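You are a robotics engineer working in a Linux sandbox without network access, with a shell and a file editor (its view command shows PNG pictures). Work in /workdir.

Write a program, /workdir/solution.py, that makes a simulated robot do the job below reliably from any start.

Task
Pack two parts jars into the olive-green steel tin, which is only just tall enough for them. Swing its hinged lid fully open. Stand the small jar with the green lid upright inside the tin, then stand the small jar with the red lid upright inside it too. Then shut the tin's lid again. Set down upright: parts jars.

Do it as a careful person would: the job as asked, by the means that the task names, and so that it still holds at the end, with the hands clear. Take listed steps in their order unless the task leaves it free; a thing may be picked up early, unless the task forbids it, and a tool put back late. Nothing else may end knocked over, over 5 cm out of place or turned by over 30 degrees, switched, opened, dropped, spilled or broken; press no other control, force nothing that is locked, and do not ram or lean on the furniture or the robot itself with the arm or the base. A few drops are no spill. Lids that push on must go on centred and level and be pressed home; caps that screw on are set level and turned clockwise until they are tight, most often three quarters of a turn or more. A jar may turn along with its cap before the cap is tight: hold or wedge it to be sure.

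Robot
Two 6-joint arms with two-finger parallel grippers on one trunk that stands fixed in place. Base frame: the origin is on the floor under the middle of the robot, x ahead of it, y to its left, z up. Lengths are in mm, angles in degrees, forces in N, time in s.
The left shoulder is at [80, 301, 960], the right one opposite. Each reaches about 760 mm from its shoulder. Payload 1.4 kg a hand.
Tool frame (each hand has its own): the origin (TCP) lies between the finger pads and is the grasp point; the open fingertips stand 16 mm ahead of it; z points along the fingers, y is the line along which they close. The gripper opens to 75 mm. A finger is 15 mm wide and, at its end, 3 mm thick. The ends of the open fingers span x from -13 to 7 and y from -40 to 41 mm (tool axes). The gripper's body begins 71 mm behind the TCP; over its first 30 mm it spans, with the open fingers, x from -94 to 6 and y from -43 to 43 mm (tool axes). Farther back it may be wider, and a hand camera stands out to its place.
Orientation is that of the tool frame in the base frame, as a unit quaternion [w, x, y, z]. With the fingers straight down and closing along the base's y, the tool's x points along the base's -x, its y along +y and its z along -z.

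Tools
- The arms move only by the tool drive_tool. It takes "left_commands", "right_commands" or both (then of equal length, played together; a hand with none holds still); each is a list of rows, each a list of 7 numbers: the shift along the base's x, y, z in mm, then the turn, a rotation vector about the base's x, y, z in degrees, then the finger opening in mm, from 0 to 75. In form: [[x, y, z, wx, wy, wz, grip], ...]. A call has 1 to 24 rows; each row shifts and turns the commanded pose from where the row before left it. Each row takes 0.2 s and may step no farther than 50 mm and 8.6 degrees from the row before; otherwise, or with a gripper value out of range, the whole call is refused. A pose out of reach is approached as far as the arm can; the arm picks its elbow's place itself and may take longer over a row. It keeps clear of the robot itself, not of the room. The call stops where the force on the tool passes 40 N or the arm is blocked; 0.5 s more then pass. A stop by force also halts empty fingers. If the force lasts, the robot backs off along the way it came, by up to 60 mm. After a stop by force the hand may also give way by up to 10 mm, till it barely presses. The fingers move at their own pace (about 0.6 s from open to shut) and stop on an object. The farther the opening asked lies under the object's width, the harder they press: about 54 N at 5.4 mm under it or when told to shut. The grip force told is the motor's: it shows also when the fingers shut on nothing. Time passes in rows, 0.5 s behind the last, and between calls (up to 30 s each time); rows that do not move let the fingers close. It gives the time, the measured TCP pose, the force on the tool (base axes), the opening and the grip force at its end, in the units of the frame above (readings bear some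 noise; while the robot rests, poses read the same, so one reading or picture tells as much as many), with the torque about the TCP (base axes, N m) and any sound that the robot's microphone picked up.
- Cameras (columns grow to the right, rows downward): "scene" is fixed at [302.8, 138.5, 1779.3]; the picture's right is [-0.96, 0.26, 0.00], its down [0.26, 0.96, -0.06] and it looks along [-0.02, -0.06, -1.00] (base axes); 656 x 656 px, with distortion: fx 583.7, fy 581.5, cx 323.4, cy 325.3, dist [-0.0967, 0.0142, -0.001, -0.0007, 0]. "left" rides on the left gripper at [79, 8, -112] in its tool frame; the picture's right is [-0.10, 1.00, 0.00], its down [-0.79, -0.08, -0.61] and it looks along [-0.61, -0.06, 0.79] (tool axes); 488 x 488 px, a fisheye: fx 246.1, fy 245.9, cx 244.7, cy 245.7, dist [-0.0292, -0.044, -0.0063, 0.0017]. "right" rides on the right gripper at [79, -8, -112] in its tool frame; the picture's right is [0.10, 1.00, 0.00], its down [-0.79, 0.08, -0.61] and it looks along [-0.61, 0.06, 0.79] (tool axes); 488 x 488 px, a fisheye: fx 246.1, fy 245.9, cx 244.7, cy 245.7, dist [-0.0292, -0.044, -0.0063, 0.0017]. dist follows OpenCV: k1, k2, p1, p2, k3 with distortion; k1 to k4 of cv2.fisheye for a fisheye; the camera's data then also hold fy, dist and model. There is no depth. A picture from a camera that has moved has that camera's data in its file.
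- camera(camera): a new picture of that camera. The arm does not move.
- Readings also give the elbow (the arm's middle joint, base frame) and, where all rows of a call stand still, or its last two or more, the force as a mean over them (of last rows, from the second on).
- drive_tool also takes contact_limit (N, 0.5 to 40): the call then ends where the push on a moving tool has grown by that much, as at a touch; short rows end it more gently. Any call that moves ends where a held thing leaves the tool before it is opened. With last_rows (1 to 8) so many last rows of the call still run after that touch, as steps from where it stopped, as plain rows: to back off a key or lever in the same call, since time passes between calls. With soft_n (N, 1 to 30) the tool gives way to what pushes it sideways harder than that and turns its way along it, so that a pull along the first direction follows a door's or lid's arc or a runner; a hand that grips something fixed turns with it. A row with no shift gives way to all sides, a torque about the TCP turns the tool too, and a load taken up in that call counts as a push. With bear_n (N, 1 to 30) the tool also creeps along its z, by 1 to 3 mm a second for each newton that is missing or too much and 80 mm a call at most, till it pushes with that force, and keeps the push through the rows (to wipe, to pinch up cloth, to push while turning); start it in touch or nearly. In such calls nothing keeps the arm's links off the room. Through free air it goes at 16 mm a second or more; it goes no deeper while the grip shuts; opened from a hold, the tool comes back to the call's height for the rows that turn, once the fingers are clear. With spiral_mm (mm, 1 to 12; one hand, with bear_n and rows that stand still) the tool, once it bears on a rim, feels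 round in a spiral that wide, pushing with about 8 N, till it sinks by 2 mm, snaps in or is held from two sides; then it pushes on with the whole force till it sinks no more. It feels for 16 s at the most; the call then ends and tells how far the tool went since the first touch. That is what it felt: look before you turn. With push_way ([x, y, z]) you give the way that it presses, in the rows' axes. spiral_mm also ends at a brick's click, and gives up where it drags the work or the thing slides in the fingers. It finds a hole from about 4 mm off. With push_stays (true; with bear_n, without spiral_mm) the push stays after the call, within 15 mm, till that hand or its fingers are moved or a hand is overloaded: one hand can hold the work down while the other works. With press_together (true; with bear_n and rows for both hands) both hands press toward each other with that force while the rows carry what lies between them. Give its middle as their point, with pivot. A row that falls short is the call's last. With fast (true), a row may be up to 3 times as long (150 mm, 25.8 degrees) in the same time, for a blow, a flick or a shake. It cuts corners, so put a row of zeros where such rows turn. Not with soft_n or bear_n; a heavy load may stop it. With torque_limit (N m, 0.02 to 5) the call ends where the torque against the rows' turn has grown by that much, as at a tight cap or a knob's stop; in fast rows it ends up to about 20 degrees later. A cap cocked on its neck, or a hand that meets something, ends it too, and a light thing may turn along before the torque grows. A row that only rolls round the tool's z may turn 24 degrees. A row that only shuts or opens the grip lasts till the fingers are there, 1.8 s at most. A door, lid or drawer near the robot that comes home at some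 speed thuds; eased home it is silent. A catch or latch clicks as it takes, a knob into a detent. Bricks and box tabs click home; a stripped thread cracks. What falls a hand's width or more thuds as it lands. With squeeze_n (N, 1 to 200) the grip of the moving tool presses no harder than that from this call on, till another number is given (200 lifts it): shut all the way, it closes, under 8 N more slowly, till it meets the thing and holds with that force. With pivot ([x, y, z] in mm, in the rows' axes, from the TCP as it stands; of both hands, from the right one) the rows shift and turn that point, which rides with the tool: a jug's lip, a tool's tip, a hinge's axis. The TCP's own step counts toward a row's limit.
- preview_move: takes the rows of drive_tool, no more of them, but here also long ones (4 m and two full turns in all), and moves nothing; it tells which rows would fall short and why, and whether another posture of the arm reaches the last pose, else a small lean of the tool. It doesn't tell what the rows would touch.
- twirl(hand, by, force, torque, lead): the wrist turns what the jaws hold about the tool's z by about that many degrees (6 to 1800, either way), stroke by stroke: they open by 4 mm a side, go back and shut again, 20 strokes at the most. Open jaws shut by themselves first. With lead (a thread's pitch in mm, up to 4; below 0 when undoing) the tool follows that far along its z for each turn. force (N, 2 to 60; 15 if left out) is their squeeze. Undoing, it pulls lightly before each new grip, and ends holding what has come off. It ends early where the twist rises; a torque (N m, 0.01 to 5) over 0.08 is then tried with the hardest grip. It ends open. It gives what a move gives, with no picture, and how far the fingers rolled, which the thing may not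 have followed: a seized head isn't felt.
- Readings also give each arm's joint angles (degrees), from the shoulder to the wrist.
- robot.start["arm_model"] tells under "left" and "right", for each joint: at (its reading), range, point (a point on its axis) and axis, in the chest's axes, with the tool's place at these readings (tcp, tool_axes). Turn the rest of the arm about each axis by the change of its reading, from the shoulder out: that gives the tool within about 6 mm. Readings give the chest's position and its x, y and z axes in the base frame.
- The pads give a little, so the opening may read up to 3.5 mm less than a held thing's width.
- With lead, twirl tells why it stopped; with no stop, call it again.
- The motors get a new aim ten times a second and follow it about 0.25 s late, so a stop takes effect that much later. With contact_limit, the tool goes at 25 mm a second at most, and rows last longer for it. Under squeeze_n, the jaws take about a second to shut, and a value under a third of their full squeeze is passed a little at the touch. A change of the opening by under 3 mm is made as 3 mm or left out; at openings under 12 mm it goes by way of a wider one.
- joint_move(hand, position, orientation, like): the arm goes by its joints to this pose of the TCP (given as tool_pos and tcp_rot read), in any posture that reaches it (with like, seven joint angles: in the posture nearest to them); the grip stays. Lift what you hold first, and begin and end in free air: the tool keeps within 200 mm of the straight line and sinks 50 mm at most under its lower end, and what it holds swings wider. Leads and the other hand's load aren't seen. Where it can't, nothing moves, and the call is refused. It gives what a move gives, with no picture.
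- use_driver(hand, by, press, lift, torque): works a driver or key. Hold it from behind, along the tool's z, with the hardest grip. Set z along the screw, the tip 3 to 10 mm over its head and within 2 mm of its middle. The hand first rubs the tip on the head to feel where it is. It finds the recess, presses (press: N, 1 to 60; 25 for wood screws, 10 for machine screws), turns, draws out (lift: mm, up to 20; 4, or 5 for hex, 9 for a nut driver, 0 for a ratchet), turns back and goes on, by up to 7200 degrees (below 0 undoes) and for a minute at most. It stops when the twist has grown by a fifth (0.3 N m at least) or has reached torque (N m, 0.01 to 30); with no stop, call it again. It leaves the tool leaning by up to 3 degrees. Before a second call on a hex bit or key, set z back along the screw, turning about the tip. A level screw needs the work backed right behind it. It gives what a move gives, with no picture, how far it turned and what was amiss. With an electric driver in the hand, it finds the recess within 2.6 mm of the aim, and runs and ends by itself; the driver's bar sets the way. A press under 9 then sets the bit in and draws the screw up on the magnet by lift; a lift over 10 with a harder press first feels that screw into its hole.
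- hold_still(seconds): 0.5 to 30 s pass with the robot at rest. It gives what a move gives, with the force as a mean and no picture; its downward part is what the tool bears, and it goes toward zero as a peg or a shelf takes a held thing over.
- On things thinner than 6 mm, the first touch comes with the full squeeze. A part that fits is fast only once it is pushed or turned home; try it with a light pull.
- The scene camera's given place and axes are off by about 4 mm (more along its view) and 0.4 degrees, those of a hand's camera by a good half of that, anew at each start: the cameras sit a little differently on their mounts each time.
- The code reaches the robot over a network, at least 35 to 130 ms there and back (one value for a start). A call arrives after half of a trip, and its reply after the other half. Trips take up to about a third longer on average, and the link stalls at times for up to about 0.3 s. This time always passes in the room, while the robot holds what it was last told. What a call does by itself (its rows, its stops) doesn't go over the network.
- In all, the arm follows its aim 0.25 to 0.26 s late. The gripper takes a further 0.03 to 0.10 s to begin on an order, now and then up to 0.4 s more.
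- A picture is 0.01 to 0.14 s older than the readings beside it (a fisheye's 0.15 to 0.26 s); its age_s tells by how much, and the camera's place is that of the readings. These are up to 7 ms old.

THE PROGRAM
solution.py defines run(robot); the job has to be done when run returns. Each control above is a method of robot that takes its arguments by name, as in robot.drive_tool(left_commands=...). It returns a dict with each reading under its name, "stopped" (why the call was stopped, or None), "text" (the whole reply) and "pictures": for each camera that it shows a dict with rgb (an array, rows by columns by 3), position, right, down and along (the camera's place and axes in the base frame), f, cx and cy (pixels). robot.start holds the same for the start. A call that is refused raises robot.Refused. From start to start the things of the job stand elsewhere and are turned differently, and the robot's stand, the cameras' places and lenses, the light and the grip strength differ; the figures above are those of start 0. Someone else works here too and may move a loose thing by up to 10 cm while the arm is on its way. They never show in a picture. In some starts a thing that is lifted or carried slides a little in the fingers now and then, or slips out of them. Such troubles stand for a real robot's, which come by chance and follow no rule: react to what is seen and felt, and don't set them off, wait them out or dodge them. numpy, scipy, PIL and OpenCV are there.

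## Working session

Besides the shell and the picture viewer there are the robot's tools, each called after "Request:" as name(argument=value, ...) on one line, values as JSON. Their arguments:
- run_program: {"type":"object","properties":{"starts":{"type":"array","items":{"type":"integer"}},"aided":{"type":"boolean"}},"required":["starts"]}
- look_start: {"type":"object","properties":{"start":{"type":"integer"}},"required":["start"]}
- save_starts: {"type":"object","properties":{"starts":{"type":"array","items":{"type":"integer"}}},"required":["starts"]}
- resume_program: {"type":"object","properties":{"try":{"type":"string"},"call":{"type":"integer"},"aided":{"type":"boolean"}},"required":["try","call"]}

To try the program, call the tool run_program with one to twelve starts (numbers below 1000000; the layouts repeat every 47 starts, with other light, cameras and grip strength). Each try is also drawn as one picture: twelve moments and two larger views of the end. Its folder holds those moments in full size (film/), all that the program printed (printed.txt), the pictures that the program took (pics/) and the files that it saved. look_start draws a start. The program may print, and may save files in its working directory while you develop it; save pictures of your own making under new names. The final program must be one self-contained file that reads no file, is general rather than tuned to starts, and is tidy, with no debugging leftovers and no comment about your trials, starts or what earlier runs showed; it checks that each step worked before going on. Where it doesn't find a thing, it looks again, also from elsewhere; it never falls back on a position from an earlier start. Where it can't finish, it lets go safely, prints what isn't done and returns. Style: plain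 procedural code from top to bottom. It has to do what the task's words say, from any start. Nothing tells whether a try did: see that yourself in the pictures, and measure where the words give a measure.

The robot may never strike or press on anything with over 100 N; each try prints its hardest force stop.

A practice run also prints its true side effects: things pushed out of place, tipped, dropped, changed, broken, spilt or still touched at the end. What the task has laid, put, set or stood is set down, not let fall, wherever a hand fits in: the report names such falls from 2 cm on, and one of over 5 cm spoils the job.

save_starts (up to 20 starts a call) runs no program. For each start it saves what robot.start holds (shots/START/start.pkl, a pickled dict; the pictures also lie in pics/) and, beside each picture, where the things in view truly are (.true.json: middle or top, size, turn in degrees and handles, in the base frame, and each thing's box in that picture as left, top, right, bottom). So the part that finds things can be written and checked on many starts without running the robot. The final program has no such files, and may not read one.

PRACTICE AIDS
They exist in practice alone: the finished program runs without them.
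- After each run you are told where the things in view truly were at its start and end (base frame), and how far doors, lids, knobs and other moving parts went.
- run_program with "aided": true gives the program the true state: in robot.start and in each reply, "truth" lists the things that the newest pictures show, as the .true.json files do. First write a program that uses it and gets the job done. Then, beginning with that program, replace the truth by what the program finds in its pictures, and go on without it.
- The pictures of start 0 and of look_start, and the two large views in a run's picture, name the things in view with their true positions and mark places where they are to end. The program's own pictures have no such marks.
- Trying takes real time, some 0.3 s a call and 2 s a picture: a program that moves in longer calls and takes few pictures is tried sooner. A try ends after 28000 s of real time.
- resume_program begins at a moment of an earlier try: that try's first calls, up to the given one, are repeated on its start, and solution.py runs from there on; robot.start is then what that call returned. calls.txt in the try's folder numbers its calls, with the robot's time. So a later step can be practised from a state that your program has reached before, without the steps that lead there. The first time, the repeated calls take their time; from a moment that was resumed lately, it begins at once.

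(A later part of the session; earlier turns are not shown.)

```bash
cd /workdir && ls && cat dev/final.sh && cat dev/build.sh && wc -l src/*.py && grep -h "BAD\|CRASH" /tmp/m?.txt; pgrep -af mock.py
```

```text
dev
pics
runs
shots
solution.py
src
src_v2
src_v3
src_v4
src_v7
start0
#!/bin/sh
# final build: sources without LOG lines
cd /workdir && cat src/[a-e]_*.py | grep -v '^ *LOG(' | python3 -c "
import sys,re
print(re.sub(r'\n{4,}', '\n\n\n', sys.stdin.read()).rstrip())" > ${1:-solution.py} && python3 -c "exec(open('${1:-solution.py}').read())"
#!/bin/sh
# build.sh [python statement for dev, e.g. "FAULT=dict(seed=0,colours=['red'],rows=(10,40))"]
cd /workdir && cat src/[a-e]_*.py dev/log.py > solution.py && echo "$1" >> solution.py && python3 -c "exec(open('solution.py').read())"
  180 src/a_geometry.py
  385 src/b_vision.py
  412 src/c_planning.py
  235 src/d_motion.py
  378 src/e_job.py
 1590 total
222 22 BAD t64 cpu20 p1 g1 drop green h223 out lying @58 [] Not done, as no hand can take the green jar into the tin: the green jar does not stand in the tin, the red jar does not stand in the tin, the lid is not shut.
269 29 BAD t394 cpu73 p1 g1 HIT -5 @78; move tin [ 64. -40.] @88 lid99; drop green h146 out lying @384 [] Not done, as no hand can take the green jar into the tin: the green jar does not stand in the tin, the red jar does not stand in the tin, the lid is not shut.
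301 21 BAD t69 cpu40 p1 g1 drop green h197 out lying @63 [] Not done, as no hand can take the green jar into the tin: the green jar does not stand in the tin, the red jar does not stand in the tin, the lid is not shut.
```

```bash
cd /workdir && cat src/e_job.py
```

```text
# ---------------------------------------------------------------- looking the bench over

PARK_SWINGS = (35.0, 65.0, 10.0, -15.0, 90.0)
SEARCH_POSTURES = ((-25.0, 25.0), (-55.0, 10.0), (-10.0, 5.0), (10.0, 30.0))


def folded(hand, outward, tilt=10.0):
    """Joint angles with the arm drawn in, swung outward by this much, and the fingers tilted forward."""
    return np.array([outward if hand == "left" else -outward, -5.0, 100.0, 85.0 - tilt, 0.0, 0.0])


def parks_for(rig, hand):
    """Parking postures, sorted by how much of the bench they hide from the scene camera."""
    eye = np.array(rig["robot"].start["pictures"]["scene"]["position"], float)
    ways = unit(np.array([(x, y, BENCH + 50) for x in range(200, 751, 50) for y in range(-400, 341, 50)]) - eye)
    hidden = []
    for order, swing in enumerate(PARK_SWINGS):
        centres, radii = body_balls(hand, tool_pose(hand, folded(hand, swing)), JAR_OPENING)
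        misses = length(np.cross(ways[:, None], centres - eye)) - radii
        hidden.append((misses.min(1) < 10).sum() + order)
    return [folded(hand, PARK_SWINGS[index]) for index in np.argsort(hidden)]


def park(rig, world, hand, joints):
    """Take up a posture, with a load kept level; where no clear way is found, rise first."""
    if is_holding(rig, hand):
        now = joints_of(rig, hand)
        joints = np.array([*joints[:3], min(now[1:4].sum() - joints[1:3].sum(), 85.0), *now[4:]])
    if np.abs(joints_of(rig, hand) - joints).max() < 6 or travel(rig, world, hand, joints):
        return True
    return rise(rig, hand, 50.0) and travel(rig, world, hand, joints)


def swing_arms_aside(rig, world):
    for hand in HANDS:
        if joints_of(rig, hand)[0] * np.sign(ARM_BASE[hand][1]) < PARK_SWINGS[0] - 8:
            park(rig, world, hand, folded(hand, PARK_SWINGS[0]))


def views_of_bench(rig, world):
    """Views from ever more places: from the scene camera past the parked arms, then from the hands."""
    for choice in (0, 1):
        for hand in HANDS:
            park(rig, world, hand, parks_for(rig, hand)[choice])
        yield look(rig, "scene")
    for swing, tilt in SEARCH_POSTURES:
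        for hand in HANDS:
            swing_arms_aside(rig, world)
            if not is_holding(rig, hand) and park(rig, world, hand, folded(hand, swing, tilt)):
                yield look(rig, hand)


def survey(rig, world):
    """Find tin and jars anew. Returns what could not be found."""
    tin, jars = None, {}
    for view in views_of_bench(rig, world):
        held = [rig["load"][hand][0] for hand in HANDS if is_holding(rig, hand)]
        likely = (0.0, LID_OPEN) if world["angle"] < 50 else (LID_OPEN, 0.0)
        ajar = (20.0, 50.0, 80.0) if view["from hand"] else (80.0,)
        tin = tin or find_tin(view, likely, world["tin"] if world["bare"] else None) or find_tin(view, ajar)
        for colour in ("green", "red", "blue"):
            hidden = colour in world["packed"] and (view["from hand"] or world["angle"] < 50)
            jar = None if colour in jars or colour in held or hidden else find_jar(view, colour)
            if jar is not None:
                jars[colour] = jar
        missing = [f"the {colour} jar" for colour in loose_jars(world) if colour not in jars and colour not in held]
        missing += [] if tin else ["the tin"]
        if not missing:
            break
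    if tin:
        # A jar that turns up in the tin has fallen in. It counts as packed only after a try to stand it there properly.
        expected = [colour for colour, jar in world["jars"].items() if stands_in_tin(world, jar)]
        remembered = with_tin(world, tin[0])["jars"]
        world["tin"] = tin[0]
        world["angle"] = (world["angle"] + tin[1]) / 2 if abs(tin[1] - world["angle"]) < 6 else tin[1]
        world["jars"] = {**{colour: remembered[colour] for colour in world["packed"]}, **jars}
        world["packed"] = [colour for colour, jar in world["jars"].items()
                           if colour in expected and stands_in_tin(world, jar)]
        outside = [middle_of(jar) for colour, jar in jars.items() if colour != "blue" and not is_inside(world, jar)]
        for place in [tin[0][:3, 3], *outside]:
            if all(length(place[:2] - other) > 40 for other in world["bare"]):
                world["bare"].append(place[:2])
    LOG('survey', missing, tin and (tin[0][:2, 3], yaw_of(tin[0]), tin[1]), {c: j[:3, 3] for c, j in world["jars"].items()}, world["packed"])
    swing_arms_aside(rig, world)
    return missing


def sight_tin(rig, world, hand, view, learn=False, angle_slack=2.0):
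    """Bring the world into line with the tin as this hand's camera shows it. False if it is not there.

    A first sight (learn) also shows the errors of the arm. One that is far off may as well mean that
    the tin has been moved, so it is believed only after the scene camera has looked again.
    """
    angles = [world["angle"] + d for d in (0, -8, -16, 8) if abs(d) <= angle_slack]
    found = locate_tin(view, world["tin"], angles, angle_slack, either_way=learn and world["angle"] < 3)
    if found is None:
        return False
    tin, angle = found
    if turn_between(tin, world["tin"]) > 90:
        world["tin"] = world["tin"] @ HALF_TURN
        return False
    if learn:
        far_off = length((tin - world["tin"])[:3, 3]) > 26 or turn_between(tin, world["tin"]) > 9
        world["in doubt"] = far_off and not world["in doubt"]
        if world["in doubt"]:
            return False
        tin = calibrate(rig, hand, tin, world["tin"]) @ tin
        for colour, jar in world["jars"].items():
            world["jars"][colour] = jar if is_inside(world, jar) else shifted(jar, (tin - world["tin"])[:3, 3])
    world.update(with_tin(world, tin), angle=angle)
    return True


# ---------------------------------------------------------------- the lid

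def pinch_handle(rig, world, hand, way, step, end_angle):
    """Find the handle with the hand's camera and pinch its bar. Returns the way as planned anew, or None."""
    rig["opening"][hand] = BAR_OPENING + 16
    if not travel(rig, world, hand, nearest_joints(hand, backed_off(way[0], 60))):
        return None
    for distance in (60, 28):
        if distance < 60:
            rig["opening"][hand] = BAR_OPENING
            settle(rig, hand, backed_off(way[0], distance))
        expected = bar_place(world["tin"], world["angle"])
        angle_slack = 4.0 if world["angle"] > 3 else 1.0
        if not sight_tin(rig, world, hand, look(rig, hand), distance == 60, angle_slack):
            back_away(rig, hand, 65 - distance)
            return None
        better = plan_lead(world, world["tin"] @ step, end_angle, (hand,), way[0], 2.5)[2] if distance == 60 else None
        way = shifted(way, bar_place(world["tin"], world["angle"]) - expected) if better is None else better

    arrived = settle(rig, hand, backed_off(way[0], 14), 2.5) and settle(rig, hand, way[0])
    held = arrived and 3.0 < set_fingers(rig, hand, 0.0, 12 if abs(end_angle - world["angle"]) > 3 else 20) < 9.0
    LOG('pinch', held, width_of(rig, hand), (pose_of(rig, hand) - way[0])[:3, 3])
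    if not held:
        set_fingers(rig, hand, BAR_OPENING)
        back_away(rig, hand, 55)
    return way if held else None


def lead_handle(rig, world, end_tin, end_angle):
    """Pinch the handle's bar, lead it till tin and lid stand as asked, and let go. False if it was not touched."""
    _, hand, way = plan_lead(world, end_tin, end_angle)
    if hand is None:
        _, hand, way = plan_lead(world, end_tin, end_angle, least_room=2.5)
    step = np.linalg.inv(world["tin"]) @ end_tin
    if hand is None:
        return False
    first, way = way[0], pinch_handle(rig, world, hand, way, step, end_angle)
    if way is None:
        FAILED_POSES[hand].append(first)
        return False

    led = move(rig, hand, way[:-2], 9.0)
    ending = way[-2:]
    if led and end_angle == LID_OPEN:
        # Led past its stop, the lid would tip the light tin and spring back; so the rest of the way is measured.
        world["angle"] += (end_angle - world["angle"]) * (len(way) - 3) / (len(way) - 1)
        if sight_tin(rig, world, hand, look(rig, hand), angle_slack=8.0):
            rest = bar_place(world["tin"], LID_OPEN + 1.0) - bar_place(world["tin"], world["angle"])
            ending = [make_pose(pose_of(rig, hand)[:3, 3] + rest, way[-1][:3, :3])]
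    led = led and move(rig, hand, ending, 2.5)
    if led and end_angle == 0.0:
        settle(rig, hand, ending[-1], 3.0)
    LOG('led', led, width_of(rig, hand), (pose_of(rig, hand) - ending[-1])[:3, 3])
    world.update(with_tin(world, world["tin"] @ step), angle=end_angle)
    set_fingers(rig, hand, BAR_OPENING)
    back_away(rig, hand, 55)
    view = look(rig, hand)
    if not sight_tin(rig, world, hand, view, angle_slack=3.0 if end_angle < 3 else 8.0):
        world["angle"] = LID_OPEN / 2
    return True


# ---------------------------------------------------------------- the jars

def take_jar(rig, world, colour, hand, grip):
    """Find a jar with the hand's camera, grip it, and lift it clear."""
    rig["opening"][hand], lift = pick_manner(world, colour)[:2]
    if not travel(rig, world, hand, nearest_joints(hand, backed_off(grip, 65))):
        return False
    for distance in (65, 32):
        if distance < 65:
            move(rig, hand, [backed_off(grip, 60), backed_off(grip, distance)])
            settle(rig, hand, backed_off(grip, distance))
        known = world["jars"][colour]
        jar = locate_jar(look(rig, hand), colour, known, 45 if distance == 65 else 12)
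        if jar is None and distance < 65 and is_inside(world, known):
            break   # from this near, the tin's wall may hide it
        off = np.inf if jar is None else length((jar - known)[:3, 3])
        found = off < (70 if distance == 65 else 12)
        if found:
            yaw = turn_vector(jar[:3, :3] @ known[:3, :3].T)[2]
            world["jars"][colour] = jar = make_pose(jar[:3, 3], turn_about(UP, yaw) @ known[:3, :3])
            grip = jar @ np.linalg.inv(known) @ grip
        if not found or off > 28 and np.isinf(pick_cost(world, colour, hand, grip[None], 2.5)):
            back_away(rig, hand, 70 - distance)
            return False

    arrived = settle(rig, hand, backed_off(grip, 15), 2.5) and settle(rig, hand, grip)
    if arrived:
        # The fingers close slowly and lightly at first, so as not to jolt the parts in the jar.
        for opening, squeeze in ((NARROW_OPENING, 200), (0.0, 4), (0.0, 18), (0.0, JAR_SQUEEZE)):
            set_fingers(rig, hand, opening, squeeze)
    held = arrived and 38.0 < width_of(rig, hand) < 50.0
    LOG('grip', held, width_of(rig, hand), rig["reading"][hand + "_gripper_force"], (pose_of(rig, hand) - grip)[:3, 3])
    if not held:
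        set_fingers(rig, hand, pick_manner(world, colour)[0])
        back_away(rig, hand, 65)
        return False
    rig["load"][hand] = (colour, np.linalg.inv(pose_of(rig, hand)) @ world["jars"].pop(colour))
    rise(rig, hand, lift)
    return is_holding(rig, hand)


def sight_load(rig, hand):
    """See how the jar sits in the fingers. Returns the view, in which the jar is masked."""
    view, tool = look(rig, hand), pose_of(rig, hand)
    colour, carried = rig["load"][hand]
    jar = locate_jar(view["bare"], colour, tool @ carried, 6, (8, 3, 8, 3, 8, 3), tool[:3, :3])
    if jar is not None:
        rig["load"][hand] = (colour, np.linalg.inv(tool) @ jar)
    return masked(view, *jar_balls(tool @ rig["load"][hand][1]))


def set_jar_down(rig, world, hand, release, height):
    """Lower the carried jar from this height till it stands, let go, and rise. False if something is in its way."""
    colour, carried = rig["load"][hand]
    stages = [shifted(release, h * UP) for h in (height, height / 2, 14.0)]
    lowered = all(settle(rig, hand, stage, 2.5) and is_holding(rig, hand) for stage in stages)
    if lowered:
        move(rig, hand, [shifted(release, -5.0 * UP)], 5.0)
        lowered = (pose_of(rig, hand) - release)[2, 3] < 8.0 and is_holding(rig, hand)
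    LOG('lowered', lowered, width_of(rig, hand), (pose_of(rig, hand) - release)[:3, 3], rig["reading"][hand + "_force"])
    here = pose_of(rig, hand)
    if lowered:
        drive(rig, hand, [joints_of(rig, hand)])
        set_fingers(rig, hand, RELEASE_OPENING)
        world["jars"][colour] = here @ carried
    move(rig, hand, [shifted(here, h * UP) for h in np.linspace(0, release[2, 3] + height - here[2, 3], 6)[1:]])
    return lowered


def confirm_packed(rig, world, hand, colour):
    """Count the jar as packed if the hand's camera shows it upright on the tin's floor."""
    jar = locate_jar(look(rig, hand), colour, world["jars"][colour], 12, (10, 10, 8, 4, 4, 0), outline=cap_outline)
    if jar is None or abs(into(world["tin"], jar[:3, 3])[2] - 2 - JAR_HEIGHT) > 8 or not stands_in_tin(world, jar):
        return False
    world["jars"][colour] = jar
    world["packed"].append(colour)
    return True


def stand_in_tin(rig, world, hand, release):
    """Stand the carried jar in the tin, at or near this pose of the tool, and see that it stands there."""
    colour, carried = rig["load"][hand]
    sides = (-1, 1) if world["packed"] else (np.sign(into(world["tin"], (release @ carried)[:3, 3])[0]),)
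    for attempt in range(4):
        arrived = travel(rig, world, hand, nearest_joints(hand, shifted(release, OVER_RIM * UP)))
        if not arrived or not is_holding(rig, hand):
            return False
        if not sight_tin(rig, world, hand, sight_load(rig, hand), learn=attempt == 0, angle_slack=4.0):
            return False
        release = plan_release(world, hand, rig["load"][hand][1], *slots_in(world, colour, sides), release)
        if release is None:
            return False
        here = pose_of(rig, hand)
        in_place = length((release - here)[:2, 3]) < 14 and turn_between(release, here) < 11
        if in_place and set_jar_down(rig, world, hand, release, OVER_RIM):
            return confirm_packed(rig, world, hand, colour)
    return False


def put_on_bench(rig, world, hand, near=None):
    """Put the carried jar on a bare spot, at or near this pose of the tool; upright, if its hold allows."""
    sight_load(rig, hand)
    colour, carried = rig["load"][hand]
    for lying_yaws in (None, range(0, 360, 15)):
        release = plan_release(world, hand, carried, *spots_on_bench(world, colour, world["bare"], lying_yaws), near)
        if release is not None:
            arrived = travel(rig, world, hand, nearest_joints(hand, shifted(release, 45 * UP)))
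            return arrived and is_holding(rig, hand) and set_jar_down(rig, world, hand, release, 45.0)
    return False


def rise_from_lost_jar(rig, world, hand, colour):
    """A jar that has slipped out lies somewhere under the hand, which therefore leaves straight upward."""
    if colour not in world["jars"] and not is_holding(rig, hand):
        rise(rig, hand, max(BENCH + 150 - pose_of(rig, hand)[2, 3], 0))


def pack_next_jar(rig, world):
    """Take the next jar into the tin, or to a spot from which that can be done. False if there is no way."""
    colour = loose_jars(world)[0]
    transfer, stand = plan_packing(world)[1] or plan_packing(world, 2.5)[1], stand_in_tin
    if transfer is None and not stands_in_tin(world, world["jars"][colour]):
        transfer, stand = plan_relay(world, colour)[1], put_on_bench
    if transfer is None and not is_upright(world["jars"][colour]):
        transfer = plan_turning(world, colour)[1]
    if transfer is None:
        return False
    _, hand, grip, _, release = transfer
    LOG('NOTE', 'transfer', colour, hand, transfer[0], stand.__name__, np.degrees(np.arcsin(-release[2, 0])))
    if not take_jar(rig, world, colour, hand, grip):
        FAILED_POSES[hand].append(grip)
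    elif not stand(rig, world, hand, release):
        FAILED_POSES[hand].append(release)
    rise_from_lost_jar(rig, world, hand, colour)
    return True


def deal_with_load(rig, world, hand, patient):
    """A jar is still in the hand: try the tin again where it now stands, or else put the jar down."""
    colour, carried = rig["load"][hand]
    release = None
    if patient and world["angle"] > 85 and colour == loose_jars(world)[0]:
        release = plan_release(world, hand, carried, *slots_in(world, colour))
    if release is None:
        put_on_bench(rig, world, hand)
    else:
        stand_in_tin(rig, world, hand, release)
    rise_from_lost_jar(rig, world, hand, colour)


# ---------------------------------------------------------------- the job

def give_up(rig, world, reason):
    """Put down what is still held, draw the arms back, and say what is left to do."""
    for hand in HANDS * 3:
        if is_holding(rig, hand):
            put_on_bench(rig, world, hand)
    swing_arms_aside(rig, world)
    left = [f"the {colour} jar does not stand in the tin" for colour in loose_jars(world)]
    left += ["the lid is not shut"] if world["angle"] > 3.0 else []
    print(f"Not done, as {reason}: " + ", ".join(left or ["the tin is not back in its place"]) + ".")


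def run(robot):
    rig = make_rig(robot)
    world = {"tin": make_pose([0, 0, -1000.0]), "angle": 0.0, "jars": {}, "packed": [], "bare": [], "in doubt": False}
    home = last_tin = None
    touched = False
    swings = carries = stuck = 0
    slack = 1.0
    for _ in range(30):
        missing = survey(rig, world)
        loaded = [hand for hand in HANDS if is_holding(rig, hand)]
        if missing and not loaded:
            return give_up(rig, world, " and ".join(missing) + " could not be found")
        home = world["tin"] if home is None else home if touched else world["tin"] @ np.linalg.inv(last_tin) @ home
        last_tin, touched = world["tin"], False
        carries = carries + 1 if loaded else 0
        if loaded:
            deal_with_load(rig, world, loaded[0], carries < 3 and not missing)
        elif any(colour not in world["jars"] for colour in loose_jars(world)):
            continue    # it has slipped out since the last picture
        elif loose_jars(world) and world["angle"] < LID_OPEN - 3.5 - 3 * max(swings - 1, 0):
            place = plan_tin_place(world) if world["angle"] < 5 else world["tin"]
            touched = lead_handle(rig, world, place, LID_OPEN if place is world["tin"] else 0.0)
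            swings = swings + touched if world["angle"] > 80 else 0
        elif loose_jars(world):
            stuck = 0 if pack_next_jar(rig, world) else stuck + 1
            if stuck > 2:
                return give_up(rig, world, f"no hand can take the {loose_jars(world)[0]} jar into the tin")
            if stuck == 2 and plan_tin_place({**world, "angle": 0.0}) is not world["tin"]:
                touched = lead_handle(rig, world, world["tin"], -1.0)
        elif world["angle"] > 3.0:
            touched = lead_handle(rig, world, world["tin"], -1.0)
        elif length((world["tin"] - home)[:2, 3]) > 22 * slack or turn_between(world["tin"], home) > 12 * slack:
            touched = lead_handle(rig, world, home, 0.0)
            slack = min(slack + 0.25, 2.0)
        else:
            print("Done: both jars stand in the tin and its lid is shut.")
            return
    give_up(rig, world, "too many steps have failed")
```

```bash
cd /workdir && pkill -f mock.py; cat /tmp/m1.txt /tmp/m2.txt | wc -l; tail -5 solution.py | cut -c1-150; ls runs | tail -3
```

```text
164
    return {**r, 'stopped': 'the held thing left the tool'}
_run = run
def run(robot):
    _run(_Spy(robot)); LOG('END cpu', _tm.process_time())

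040_start438751
040_start808377
040_start955812
```

Request:
run_program(starts=[560596,763167,956291,845560,674293,876489])

```text
start 560596: the program ran to its end; ended at 728 s after 424 calls; force stops 0; side effects: screw jar3/cap is still touched; picture: runs/041_start560596/film.png
truly, at the start (base frame, mm): battery tin lid middle [604.0, -146.0, 814.0], turned to -0.0 degrees (shut 0.0, open 100.0); M5 parts jar middle [656.0, -288.0, 777.0], turned -45.0 degrees; M3 parts jar middle [416.0, -48.0, 777.0], turned -45.0 degrees; red jar lid middle [416.0, -48.0, 802.0], turned -45.0 degrees; radio throttle stick middle [536.0, 191.0, 811.0], turned to -25.0 degrees (shut -25.0, open 25.0); parts dish middle [448.0, 238.0, 762.0], turned -45.0 degrees; circuit board middle [385.0, 286.0, 756.0], turned -53.0 degrees; radio yaw gimbal middle [544.0, 199.0, 788.0], turned to 0.0 degrees (shut -25.0, open 25.0); radio power button middle [574.0, 164.0, 792.0], slid to -0.0 (shut 0.0, open 2.0); circuit board middle [332.0, 339.0, 756.0], turned -39.0 degrees; steel battery tin middle [603.0, -152.0, 781.0], turned 169.0 degrees; radio controller middle [579.0, 169.0, 774.0], turned -45.0 degrees; radio pitch stick middle [610.0, 134.0, 814.0], turned to -0.0 degrees (shut -25.0, open 25.0); green jar lid middle [656.0, -288.0, 802.0], turned -45.0 degrees; radio roll gimbal middle [610.0, 134.0, 788.0], turned to 0.0 degrees (shut -25.0, open 25.0)
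truly, at the end (base frame, mm): battery tin lid middle [590.0, -224.0, 875.0], turned to 97.7 degrees (shut 0.0, open 100.0); M5 parts jar middle [374.0, -385.0, 1054.0], turned -62.0 degrees; steel battery tin top [603.0, -160.0, 752.0], turned 169.0 degrees; M3 parts jar middle [416.0, -48.0, 777.0], turned -45.0 degrees; green jar lid middle [373.0, -381.0, 1079.0], turned -62.0 degrees; soldering iron middle [348.0, 518.0, 790.0], turned 45.0 degrees; iron stand middle [339.0, 509.0, 775.0], turned -45.0 degrees; soldering iron cord middle [178.0, 541.0, 756.0]; circuit board middle [332.0, 339.0, 756.0], turned -39.0 degrees; solder wire tube middle [420.0, 431.0, 757.0], turned 25.0 degrees; circuit board middle [385.0, 286.0, 756.0], turned -53.0 degrees; nail brush middle [484.0, 392.0, 767.0], turned 35.0 degrees; brass wool middle [477.0, 527.0, 769.0], slid to -0.0 (shut 0.0, open 7.0); soldering station middle [339.0, 693.0, 785.0], turned -45.0 degrees; brass wool tip cleaner middle [477.0, 527.0, 761.0], turned -45.0 degrees; parts dish middle [448.0, 238.0, 762.0], turned -45.0 degrees
truly, parts that move: battery tin lid turns from 0 (shut) to 100 (open) degrees: -0 at the start, -0 to 97.7 on the way, 97.7 at the end; radio throttle stick turns from -25 (shut) to 25 (open) degrees: -25 at the start, -25 to -25 on the way, -25 at the end; radio yaw gimbal turns from -25 (shut) to 25 (open) degrees: 0 at the start, 0 to 0 on the way, 0 at the end; radio power button slides from 0 (shut) to 2 (open) mm: -0 at the start, -0 to -0 on the way, -0 at the end; radio pitch stick turns from -25 (shut) to 25 (open) degrees: -0 at the start, -0 to -0 on the way, -0 at the end; radio roll gimbal turns from -25 (shut) to 25 (open) degrees: 0 at the start, 0 to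 0 on the way, 0 at the end; brass wool slides from 0 (shut) to 7 (open) mm: -0 at the start, -0 to -0 on the way, -0 at the end; radio arm switch turns from -20 (shut) to 20 (open) degrees: -20 at the start, -20 to -20 on the way, -20 at the end
Not done, as too many steps have failed: the green jar does not stand in the tin, the red jar does not stand in the tin, the lid is not shut.

start 763167: the program ran to its end; ended at 310 s after 191 calls; force stops 0; side effects: none; picture: runs/041_start763167/film.png
truly, at the start (base frame, mm): battery tin lid middle [516.0, -31.0, 814.0], turned to -0.0 degrees (shut 0.0, open 100.0); M5 parts jar middle [692.0, -100.0, 777.0], turned -45.0 degrees; M3 parts jar middle [451.0, 140.0, 777.0], turned -45.0 degrees; red jar lid middle [451.0, 140.0, 802.0], turned -45.0 degrees; steel battery tin middle [515.0, -37.0, 781.0], turned 177.0 degrees; circuit board middle [421.0, 322.0, 756.0], turned -53.0 degrees; parts dish middle [483.0, 274.0, 762.0], turned -45.0 degrees; radio throttle stick middle [571.0, 227.0, 811.0], turned to -25.0 degrees (shut -25.0, open 25.0); circuit board middle [368.0, 375.0, 756.0], turned -39.0 degrees; radio yaw gimbal middle [580.0, 235.0, 788.0], turned to 0.0 degrees (shut -25.0, open 25.0); radio power button middle [609.0, 200.0, 792.0], slid to -0.0 (shut 0.0, open 2.0); radio controller middle [614.0, 204.0, 774.0], turned -45.0 degrees; radio pitch stick middle [645.0, 170.0, 814.0], turned to -0.0 degrees (shut -25.0, open 25.0); radio roll gimbal middle [645.0, 170.0, 788.0], turned to 0.0 degrees (shut -25.0, open 25.0); insulating tape middle [573.0, 361.0, 759.0], turned -45.0 degrees; solder wire tube middle [455.0, 466.0, 757.0], turned 25.0 degrees
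truly, at the end (base frame, mm): battery tin lid middle [516.0, -36.0, 814.0], turned to -0.0 degrees (shut 0.0, open 100.0); M5 parts jar middle [557.0, -47.0, 779.0], turned -123.0 degrees; steel battery tin top [515.0, -42.0, 752.0], turned 177.0 degrees; M3 parts jar middle [492.0, -36.0, 779.0], turned 0.0 degrees; soldering iron middle [384.0, 553.0, 790.0], turned 45.0 degrees; circuit board middle [368.0, 375.0, 756.0], turned -39.0 degrees; soldering iron cord middle [213.0, 576.0, 756.0]; iron stand middle [375.0, 545.0, 775.0], turned -45.0 degrees; solder wire tube middle [455.0, 466.0, 757.0], turned 25.0 degrees; soldering station switch middle [376.0, 684.0, 833.0], turned to -20.0 degrees (shut -20.0, open 20.0); circuit board middle [421.0, 322.0, 756.0], turned -53.0 degrees; soldering temperature dial middle [342.0, 727.0, 828.0], turned to -125.0 degrees (shut -125.0, open 125.0); nail brush middle [520.0, 428.0, 767.0], turned 35.0 degrees; brass wool middle [512.0, 562.0, 769.0], slid to -0.0 (shut 0.0, open 7.0); parts dish middle [483.0, 274.0, 762.0], turned -45.0 degrees; brass wool tip cleaner middle [512.0, 562.0, 761.0], turned -45.0 degrees
truly, parts that move: battery tin lid turns from 0 (shut) to 100 (open) degrees: -0 at the start, -0 to 100 on the way, -0 at the end; radio throttle stick turns from -25 (shut) to 25 (open) degrees: -25 at the start, -25 to -25 on the way, -25 at the end; radio yaw gimbal turns from -25 (shut) to 25 (open) degrees: 0 at the start, 0 to 0 on the way, 0 at the end; radio power button slides from 0 (shut) to 2 (open) mm: -0 at the start, -0 to -0 on the way, -0 at the end; radio pitch stick turns from -25 (shut) to 25 (open) degrees: -0 at the start, -0 to -0 on the way, -0 at the end; radio roll gimbal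 turns from -25 (shut) to 25 (open) degrees: 0 at the start, 0 to 0 on the way, 0 at the end; soldering station switch turns from -20 (shut) to 20 (open) degrees: -20 at the start, -20 to -20 on the way, -20 at the end; soldering temperature dial turns from -125 (shut) to 125 (open) degrees: -125 at the start, -125 to -125 on the way, -125 at the end
Done: both jars stand in the tin and its lid is shut.

start 956291: the program ran to its end; ended at 201 s after 117 calls; force stops 0; side effects: none; picture: runs/041_start956291/film.png
truly, at the start (base frame, mm): battery tin lid middle [510.0, 67.0, 814.0], turned to -0.0 degrees (shut 0.0, open 100.0); M5 parts jar middle [543.0, -178.0, 777.0], turned -45.0 degrees; M3 parts jar middle [303.0, 62.0, 777.0], turned -45.0 degrees; soldering iron middle [348.0, 588.0, 790.0], turned 45.0 degrees; circuit board middle [332.0, 410.0, 756.0], turned -39.0 degrees; iron stand middle [339.0, 580.0, 775.0], turned -45.0 degrees; red jar lid middle [303.0, 62.0, 802.0], turned -45.0 degrees; solder wire tube middle [420.0, 501.0, 757.0], turned 25.0 degrees; soldering iron cord middle [178.0, 612.0, 756.0]; circuit board middle [385.0, 357.0, 756.0], turned -53.0 degrees; green jar lid middle [543.0, -178.0, 802.0], turned -45.0 degrees; nail brush middle [484.0, 463.0, 767.0], turned 35.0 degrees; soldering temperature dial middle [307.0, 762.0, 828.0], turned to -125.0 degrees (shut -125.0, open 125.0); brass wool middle [477.0, 598.0, 769.0], slid to -0.0 (shut 0.0, open 7.0); parts dish middle [448.0, 309.0, 762.0], turned -45.0 degrees; brass wool tip cleaner middle [477.0, 598.0, 761.0], turned -45.0 degrees
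truly, at the end (base frame, mm): battery tin lid middle [509.0, 64.0, 814.0], turned to -0.0 degrees (shut 0.0, open 100.0); steel battery tin top [505.0, 60.0, 752.0], turned 134.0 degrees; soldering iron middle [348.0, 588.0, 790.0], turned 45.0 degrees; circuit board middle [332.0, 410.0, 756.0], turned -39.0 degrees; circuit board middle [385.0, 357.0, 756.0], turned -53.0 degrees; iron stand middle [339.0, 580.0, 775.0], turned -45.0 degrees; solder wire tube middle [420.0, 501.0, 757.0], turned 25.0 degrees; soldering iron cord middle [178.0, 612.0, 756.0]; nail brush middle [484.0, 463.0, 767.0], turned 35.0 degrees; parts dish middle [448.0, 309.0, 762.0], turned -45.0 degrees; brass wool middle [477.0, 598.0, 769.0], slid to -0.0 (shut 0.0, open 7.0); brass wool tip cleaner middle [477.0, 598.0, 761.0], turned -45.0 degrees; insulating tape middle [537.0, 396.0, 759.0], turned -45.0 degrees; radio throttle stick middle [536.0, 262.0, 811.0], turned to -25.0 degrees (shut -25.0, open 25.0); radio arm switch middle [559.0, 302.0, 803.0], turned to -20.0 degrees (shut -20.0, open 20.0); soldering station middle [339.0, 764.0, 785.0], turned -45.0 degrees
truly, parts that move: battery tin lid turns from 0 (shut) to 100 (open) degrees: -0 at the start, -0 to 98.1 on the way, -0 at the end; soldering temperature dial turns from -125 (shut) to 125 (open) degrees: -125 at the start, -125 to -125 on the way, -125 at the end; brass wool slides from 0 (shut) to 7 (open) mm: -0 at the start, -0 to -0 on the way, -0 at the end; radio pitch stick turns from -25 (shut) to 25 (open) degrees: -0 at the start, -0 to -0 on the way, -0 at the end; radio roll gimbal turns from -25 (shut) to 25 (open) degrees: 0 at the start, 0 to 0 on the way, 0 at the end; radio power button slides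 from 0 (shut) to 2 (open) mm: -0 at the start, -0 to -0 on the way, -0 at the end; radio yaw gimbal turns from -25 (shut) to 25 (open) degrees: 0 at the start, 0 to 0 on the way, 0 at the end; radio throttle stick turns from -25 (shut) to 25 (open) degrees: -25 at the start, -25 to -25 on the way, -25 at the end
Done: both jars stand in the tin and its lid is shut.

start 845560: the program ran to its end; ended at 219 s after 116 calls; force stops 0; side effects: none; picture: runs/041_start845560/film.png
truly, at the start (base frame, mm): battery tin lid middle [460.0, -81.0, 814.0], turned to -0.0 degrees (shut 0.0, open 100.0); M5 parts jar middle [530.0, -191.0, 777.0], turned -45.0 degrees; M3 parts jar middle [289.0, 49.0, 777.0], turned -45.0 degrees; red jar lid middle [289.0, 49.0, 802.0], turned -45.0 degrees; steel battery tin middle [455.0, -83.0, 781.0], turned 105.0 degrees; green jar lid middle [530.0, -191.0, 802.0], turned -45.0 degrees; radio throttle stick middle [536.0, 262.0, 811.0], turned to -25.0 degrees (shut -25.0, open 25.0); blue jar lid middle [622.0, -255.0, 802.0], turned -45.0 degrees; parts dish middle [447.0, 309.0, 762.0], turned -45.0 degrees; circuit board middle [385.0, 357.0, 756.0], turned -53.0 degrees; radio yaw gimbal middle [544.0, 270.0, 788.0], turned to 0.0 degrees (shut -25.0, open 25.0); radio power button middle [574.0, 235.0, 792.0], slid to -0.0 (shut 0.0, open 2.0); M2 parts jar middle [622.0, -255.0, 777.0], turned -45.0 degrees; radio pitch stick middle [609.0, 205.0, 814.0], turned to -0.0 degrees (shut -25.0, open 25.0); radio controller middle [579.0, 240.0, 774.0], turned -45.0 degrees; radio arm switch middle [559.0, 302.0, 803.0], turned to -20.0 degrees (shut -20.0, open 20.0)
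truly, at the end (base frame, mm): battery tin lid middle [457.0, -83.0, 814.0], turned to -0.0 degrees (shut 0.0, open 100.0); steel battery tin top [452.0, -84.0, 752.0], turned 106.0 degrees; M3 parts jar middle [454.0, -60.0, 779.0], turned 11.0 degrees; circuit board middle [332.0, 410.0, 756.0], turned -39.0 degrees; soldering iron middle [348.0, 589.0, 790.0], turned 45.0 degrees; circuit board middle [385.0, 357.0, 756.0], turned -53.0 degrees; solder wire tube middle [419.0, 501.0, 757.0], turned 25.0 degrees; iron stand middle [339.0, 580.0, 775.0], turned -45.0 degrees; soldering iron cord middle [178.0, 612.0, 756.0]; nail brush middle [484.0, 463.0, 767.0], turned 35.0 degrees; parts dish middle [447.0, 309.0, 762.0], turned -45.0 degrees; brass wool middle [477.0, 598.0, 769.0], slid to -0.0 (shut 0.0, open 7.0); brass wool tip cleaner middle [477.0, 598.0, 761.0], turned -45.0 degrees; insulating tape middle [537.0, 396.0, 759.0], turned -45.0 degrees; radio throttle stick middle [536.0, 262.0, 811.0], turned to -25.0 degrees (shut -25.0, open 25.0); radio arm switch middle [559.0, 302.0, 803.0], turned to -20.0 degrees (shut -20.0, open 20.0)
truly, parts that move: battery tin lid turns from 0 (shut) to 100 (open) degrees: -0 at the start, -0 to 100 on the way, -0 at the end; radio throttle stick turns from -25 (shut) to 25 (open) degrees: -25 at the start, -25 to -25 on the way, -25 at the end; radio yaw gimbal turns from -25 (shut) to 25 (open) degrees: 0 at the start, 0 to 0 on the way, 0 at the end; radio power button slides from 0 (shut) to 2 (open) mm: -0 at the start, -0 to -0 on the way, -0 at the end; radio pitch stick turns from -25 (shut) to 25 (open) degrees: -0 at the start, -0 to -0 on the way, -0 at the end; radio arm switch turns from -20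 (shut) to 20 (open) degrees: -20 at the start, -20 to -20 on the way, -20 at the end; brass wool slides from 0 (shut) to 7 (open) mm: -0 at the start, -0 to -0 on the way, -0 at the end
Done: both jars stand in the tin and its lid is shut.

start 674293: the program ran to its end; ended at 191 s after 112 calls; force stops 0; side effects: none; picture: runs/041_start674293/film.png
truly, at the start (base frame, mm): battery tin lid middle [529.0, -178.0, 814.0], turned to -0.0 degrees (shut 0.0, open 100.0); M5 parts jar middle [672.0, -304.0, 777.0], turned -45.0 degrees; steel battery tin top [530.0, -184.0, 752.0], turned -163.0 degrees; M3 parts jar middle [431.0, -64.0, 777.0], turned -45.0 degrees; circuit board middle [332.0, 339.0, 756.0], turned -39.0 degrees; circuit board middle [385.0, 286.0, 756.0], turned -53.0 degrees; parts dish middle [448.0, 238.0, 762.0], turned -45.0 degrees; solder wire tube middle [420.0, 431.0, 757.0], turned 25.0 degrees; soldering iron middle [348.0, 518.0, 790.0], turned 45.0 degrees; nail brush middle [484.0, 392.0, 767.0], turned 35.0 degrees; red jar lid middle [431.0, -64.0, 802.0], turned -45.0 degrees; radio throttle stick middle [536.0, 191.0, 811.0], turned to -25.0 degrees (shut -25.0, open 25.0); iron stand middle [339.0, 509.0, 775.0], turned -45.0 degrees; radio yaw gimbal middle [544.0, 199.0, 788.0], turned to 0.0 degrees (shut -25.0, open 25.0); insulating tape middle [537.0, 325.0, 759.0], turned -45.0 degrees; steel battery tin middle [530.0, -184.0, 781.0], turned -163.0 degrees
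truly, at the end (base frame, mm): battery tin lid middle [531.0, -179.0, 814.0], turned to -0.0 degrees (shut 0.0, open 100.0); M5 parts jar middle [567.0, -165.0, 779.0], turned -57.0 degrees; M3 parts jar middle [498.0, -187.0, 779.0], turned 30.0 degrees; soldering iron middle [348.0, 518.0, 790.0], turned 45.0 degrees; iron stand middle [339.0, 509.0, 775.0], turned -45.0 degrees; circuit board middle [332.0, 339.0, 756.0], turned -39.0 degrees; soldering iron cord middle [178.0, 541.0, 756.0]; soldering station switch middle [340.0, 649.0, 833.0], turned to -20.0 degrees (shut -20.0, open 20.0); solder wire tube middle [420.0, 431.0, 757.0], turned 25.0 degrees; circuit board middle [385.0, 286.0, 756.0], turned -53.0 degrees; soldering temperature dial middle [307.0, 692.0, 828.0], turned to -125.0 degrees (shut -125.0, open 125.0); nail brush middle [484.0, 392.0, 767.0], turned 35.0 degrees; brass wool middle [477.0, 527.0, 769.0], slid to -0.0 (shut 0.0, open 7.0); brass wool tip cleaner middle [477.0, 527.0, 761.0], turned -45.0 degrees; soldering station middle [339.0, 693.0, 785.0], turned -45.0 degrees; parts dish middle [448.0, 238.0, 762.0], turned -45.0 degrees
truly, parts that move: battery tin lid turns from 0 (shut) to 100 (open) degrees: -0 at the start, -0 to 98.3 on the way, -0 at the end; radio throttle stick turns from -25 (shut) to 25 (open) degrees: -25 at the start, -25 to -25 on the way, -25 at the end; radio yaw gimbal turns from -25 (shut) to 25 (open) degrees: 0 at the start, 0 to 0 on the way, 0 at the end; soldering station switch turns from -20 (shut) to 20 (open) degrees: -20 at the start, -20 to -20 on the way, -20 at the end; soldering temperature dial turns from -125 (shut) to 125 (open) degrees: -125 at the start, -125 to -125 on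 the way, -125 at the end; brass wool slides from 0 (shut) to 7 (open) mm: -0 at the start, -0 to -0 on the way, -0 at the end; red drone nose starboard motor turns from 0 (shut) to 360 (open) degrees: 0 at the start, 0 to 0 on the way, 0 at the end; radio pitch stick turns from -25 (shut) to 25 (open) degrees: -0 at the start, -0 to -0 on the way, -0 at the end
Done: both jars stand in the tin and its lid is shut.

start 876489: the program ran to its end; ended at 195 s after 110 calls; force stops 0; side effects: none; picture: runs/041_start876489/film.png
truly, at the start (base frame, mm): battery tin lid middle [381.0, 65.0, 814.0], turned to -0.0 degrees (shut 0.0, open 100.0); M5 parts jar middle [483.0, -44.0, 777.0], turned -45.0 degrees; M3 parts jar middle [242.0, 196.0, 777.0], turned -45.0 degrees; red jar lid middle [242.0, 196.0, 802.0], turned -45.0 degrees; radio throttle stick middle [501.0, 297.0, 811.0], turned to -25.0 degrees (shut -25.0, open 25.0); parts dish middle [412.0, 345.0, 762.0], turned -45.0 degrees; steel battery tin middle [380.0, 71.0, 781.0], turned 4.0 degrees; circuit board middle [350.0, 393.0, 756.0], turned -53.0 degrees; radio yaw gimbal middle [509.0, 306.0, 788.0], turned to 0.0 degrees (shut -25.0, open 25.0); green jar lid middle [483.0, -44.0, 802.0], turned -45.0 degrees; radio arm switch middle [523.0, 337.0, 803.0], turned to -20.0 degrees (shut -20.0, open 20.0); radio power button middle [539.0, 270.0, 792.0], slid to -0.0 (shut 0.0, open 2.0); radio pitch stick middle [574.0, 241.0, 814.0], turned to -0.0 degrees (shut -25.0, open 25.0); radio controller middle [543.0, 275.0, 774.0], turned -45.0 degrees; circuit board middle [297.0, 446.0, 756.0], turned -39.0 degrees; radio roll gimbal middle [574.0, 241.0, 788.0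], turned to 0.0 degrees (shut -25.0, open 25.0)
truly, at the end (base frame, mm): battery tin lid middle [382.0, 67.0, 814.0], turned to -0.0 degrees (shut 0.0, open 100.0); circuit board middle [297.0, 446.0, 756.0], turned -39.0 degrees; circuit board middle [350.0, 393.0, 756.0], turned -53.0 degrees; soldering iron middle [313.0, 624.0, 790.0], turned 45.0 degrees; solder wire tube middle [384.0, 537.0, 757.0], turned 25.0 degrees; iron stand middle [304.0, 615.0, 775.0], turned -45.0 degrees; parts dish middle [412.0, 345.0, 762.0], turned -45.0 degrees; nail brush middle [449.0, 499.0, 767.0], turned 35.0 degrees; radio throttle stick middle [501.0, 297.0, 811.0], turned to -25.0 degrees (shut -25.0, open 25.0); insulating tape middle [502.0, 432.0, 759.0], turned -45.0 degrees; radio arm switch middle [523.0, 337.0, 803.0], turned to -20.0 degrees (shut -20.0, open 20.0); soldering iron cord middle [143.0, 647.0, 756.0]; radio yaw gimbal middle [509.0, 306.0, 788.0], turned to 0.0 degrees (shut -25.0, open 25.0); brass wool middle [442.0, 633.0, 769.0], slid to -0.0 (shut 0.0, open 7.0); brass wool tip cleaner middle [442.0, 633.0, 761.0], turned -45.0 degrees; radio power button middle [539.0, 270.0, 792.0], slid to -0.0 (shut 0.0, open 2.0)
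truly, parts that move: battery tin lid turns from 0 (shut) to 100 (open) degrees: -0 at the start, -0 to 100 on the way, -0 at the end; radio throttle stick turns from -25 (shut) to 25 (open) degrees: -25 at the start, -25 to -25 on the way, -25 at the end; radio yaw gimbal turns from -25 (shut) to 25 (open) degrees: 0 at the start, 0 to 0 on the way, 0 at the end; radio arm switch turns from -20 (shut) to 20 (open) degrees: -20 at the start, -20 to -20 on the way, -20 at the end; radio power button slides from 0 (shut) to 2 (open) mm: -0 at the start, -0 to -0 on the way, -0 at the end; radio pitch stick turns from -25 (shut) to 25 (open) degrees: -0 at the start, -0 to -0 on the way, -0 at the end; radio roll gimbal turns from -25 (shut) to 25 (open) degrees: 0 at the start, 0 to 0 on the way, 0 at the end; brass wool slides from 0 (shut) to 7 (open) mm: -0 at the start, -0 to -0 on the way, -0 at the end
Done: both jars stand in the tin and its lid is shut.
```

```bash
cd /workdir && cut -c1-220 runs/041_start560596/printed.txt | head -150
```

```text
Not done, as too many steps have failed: the green jar does not stand in the tin, the red jar does not stand in the tin, the lid is not shut.
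```

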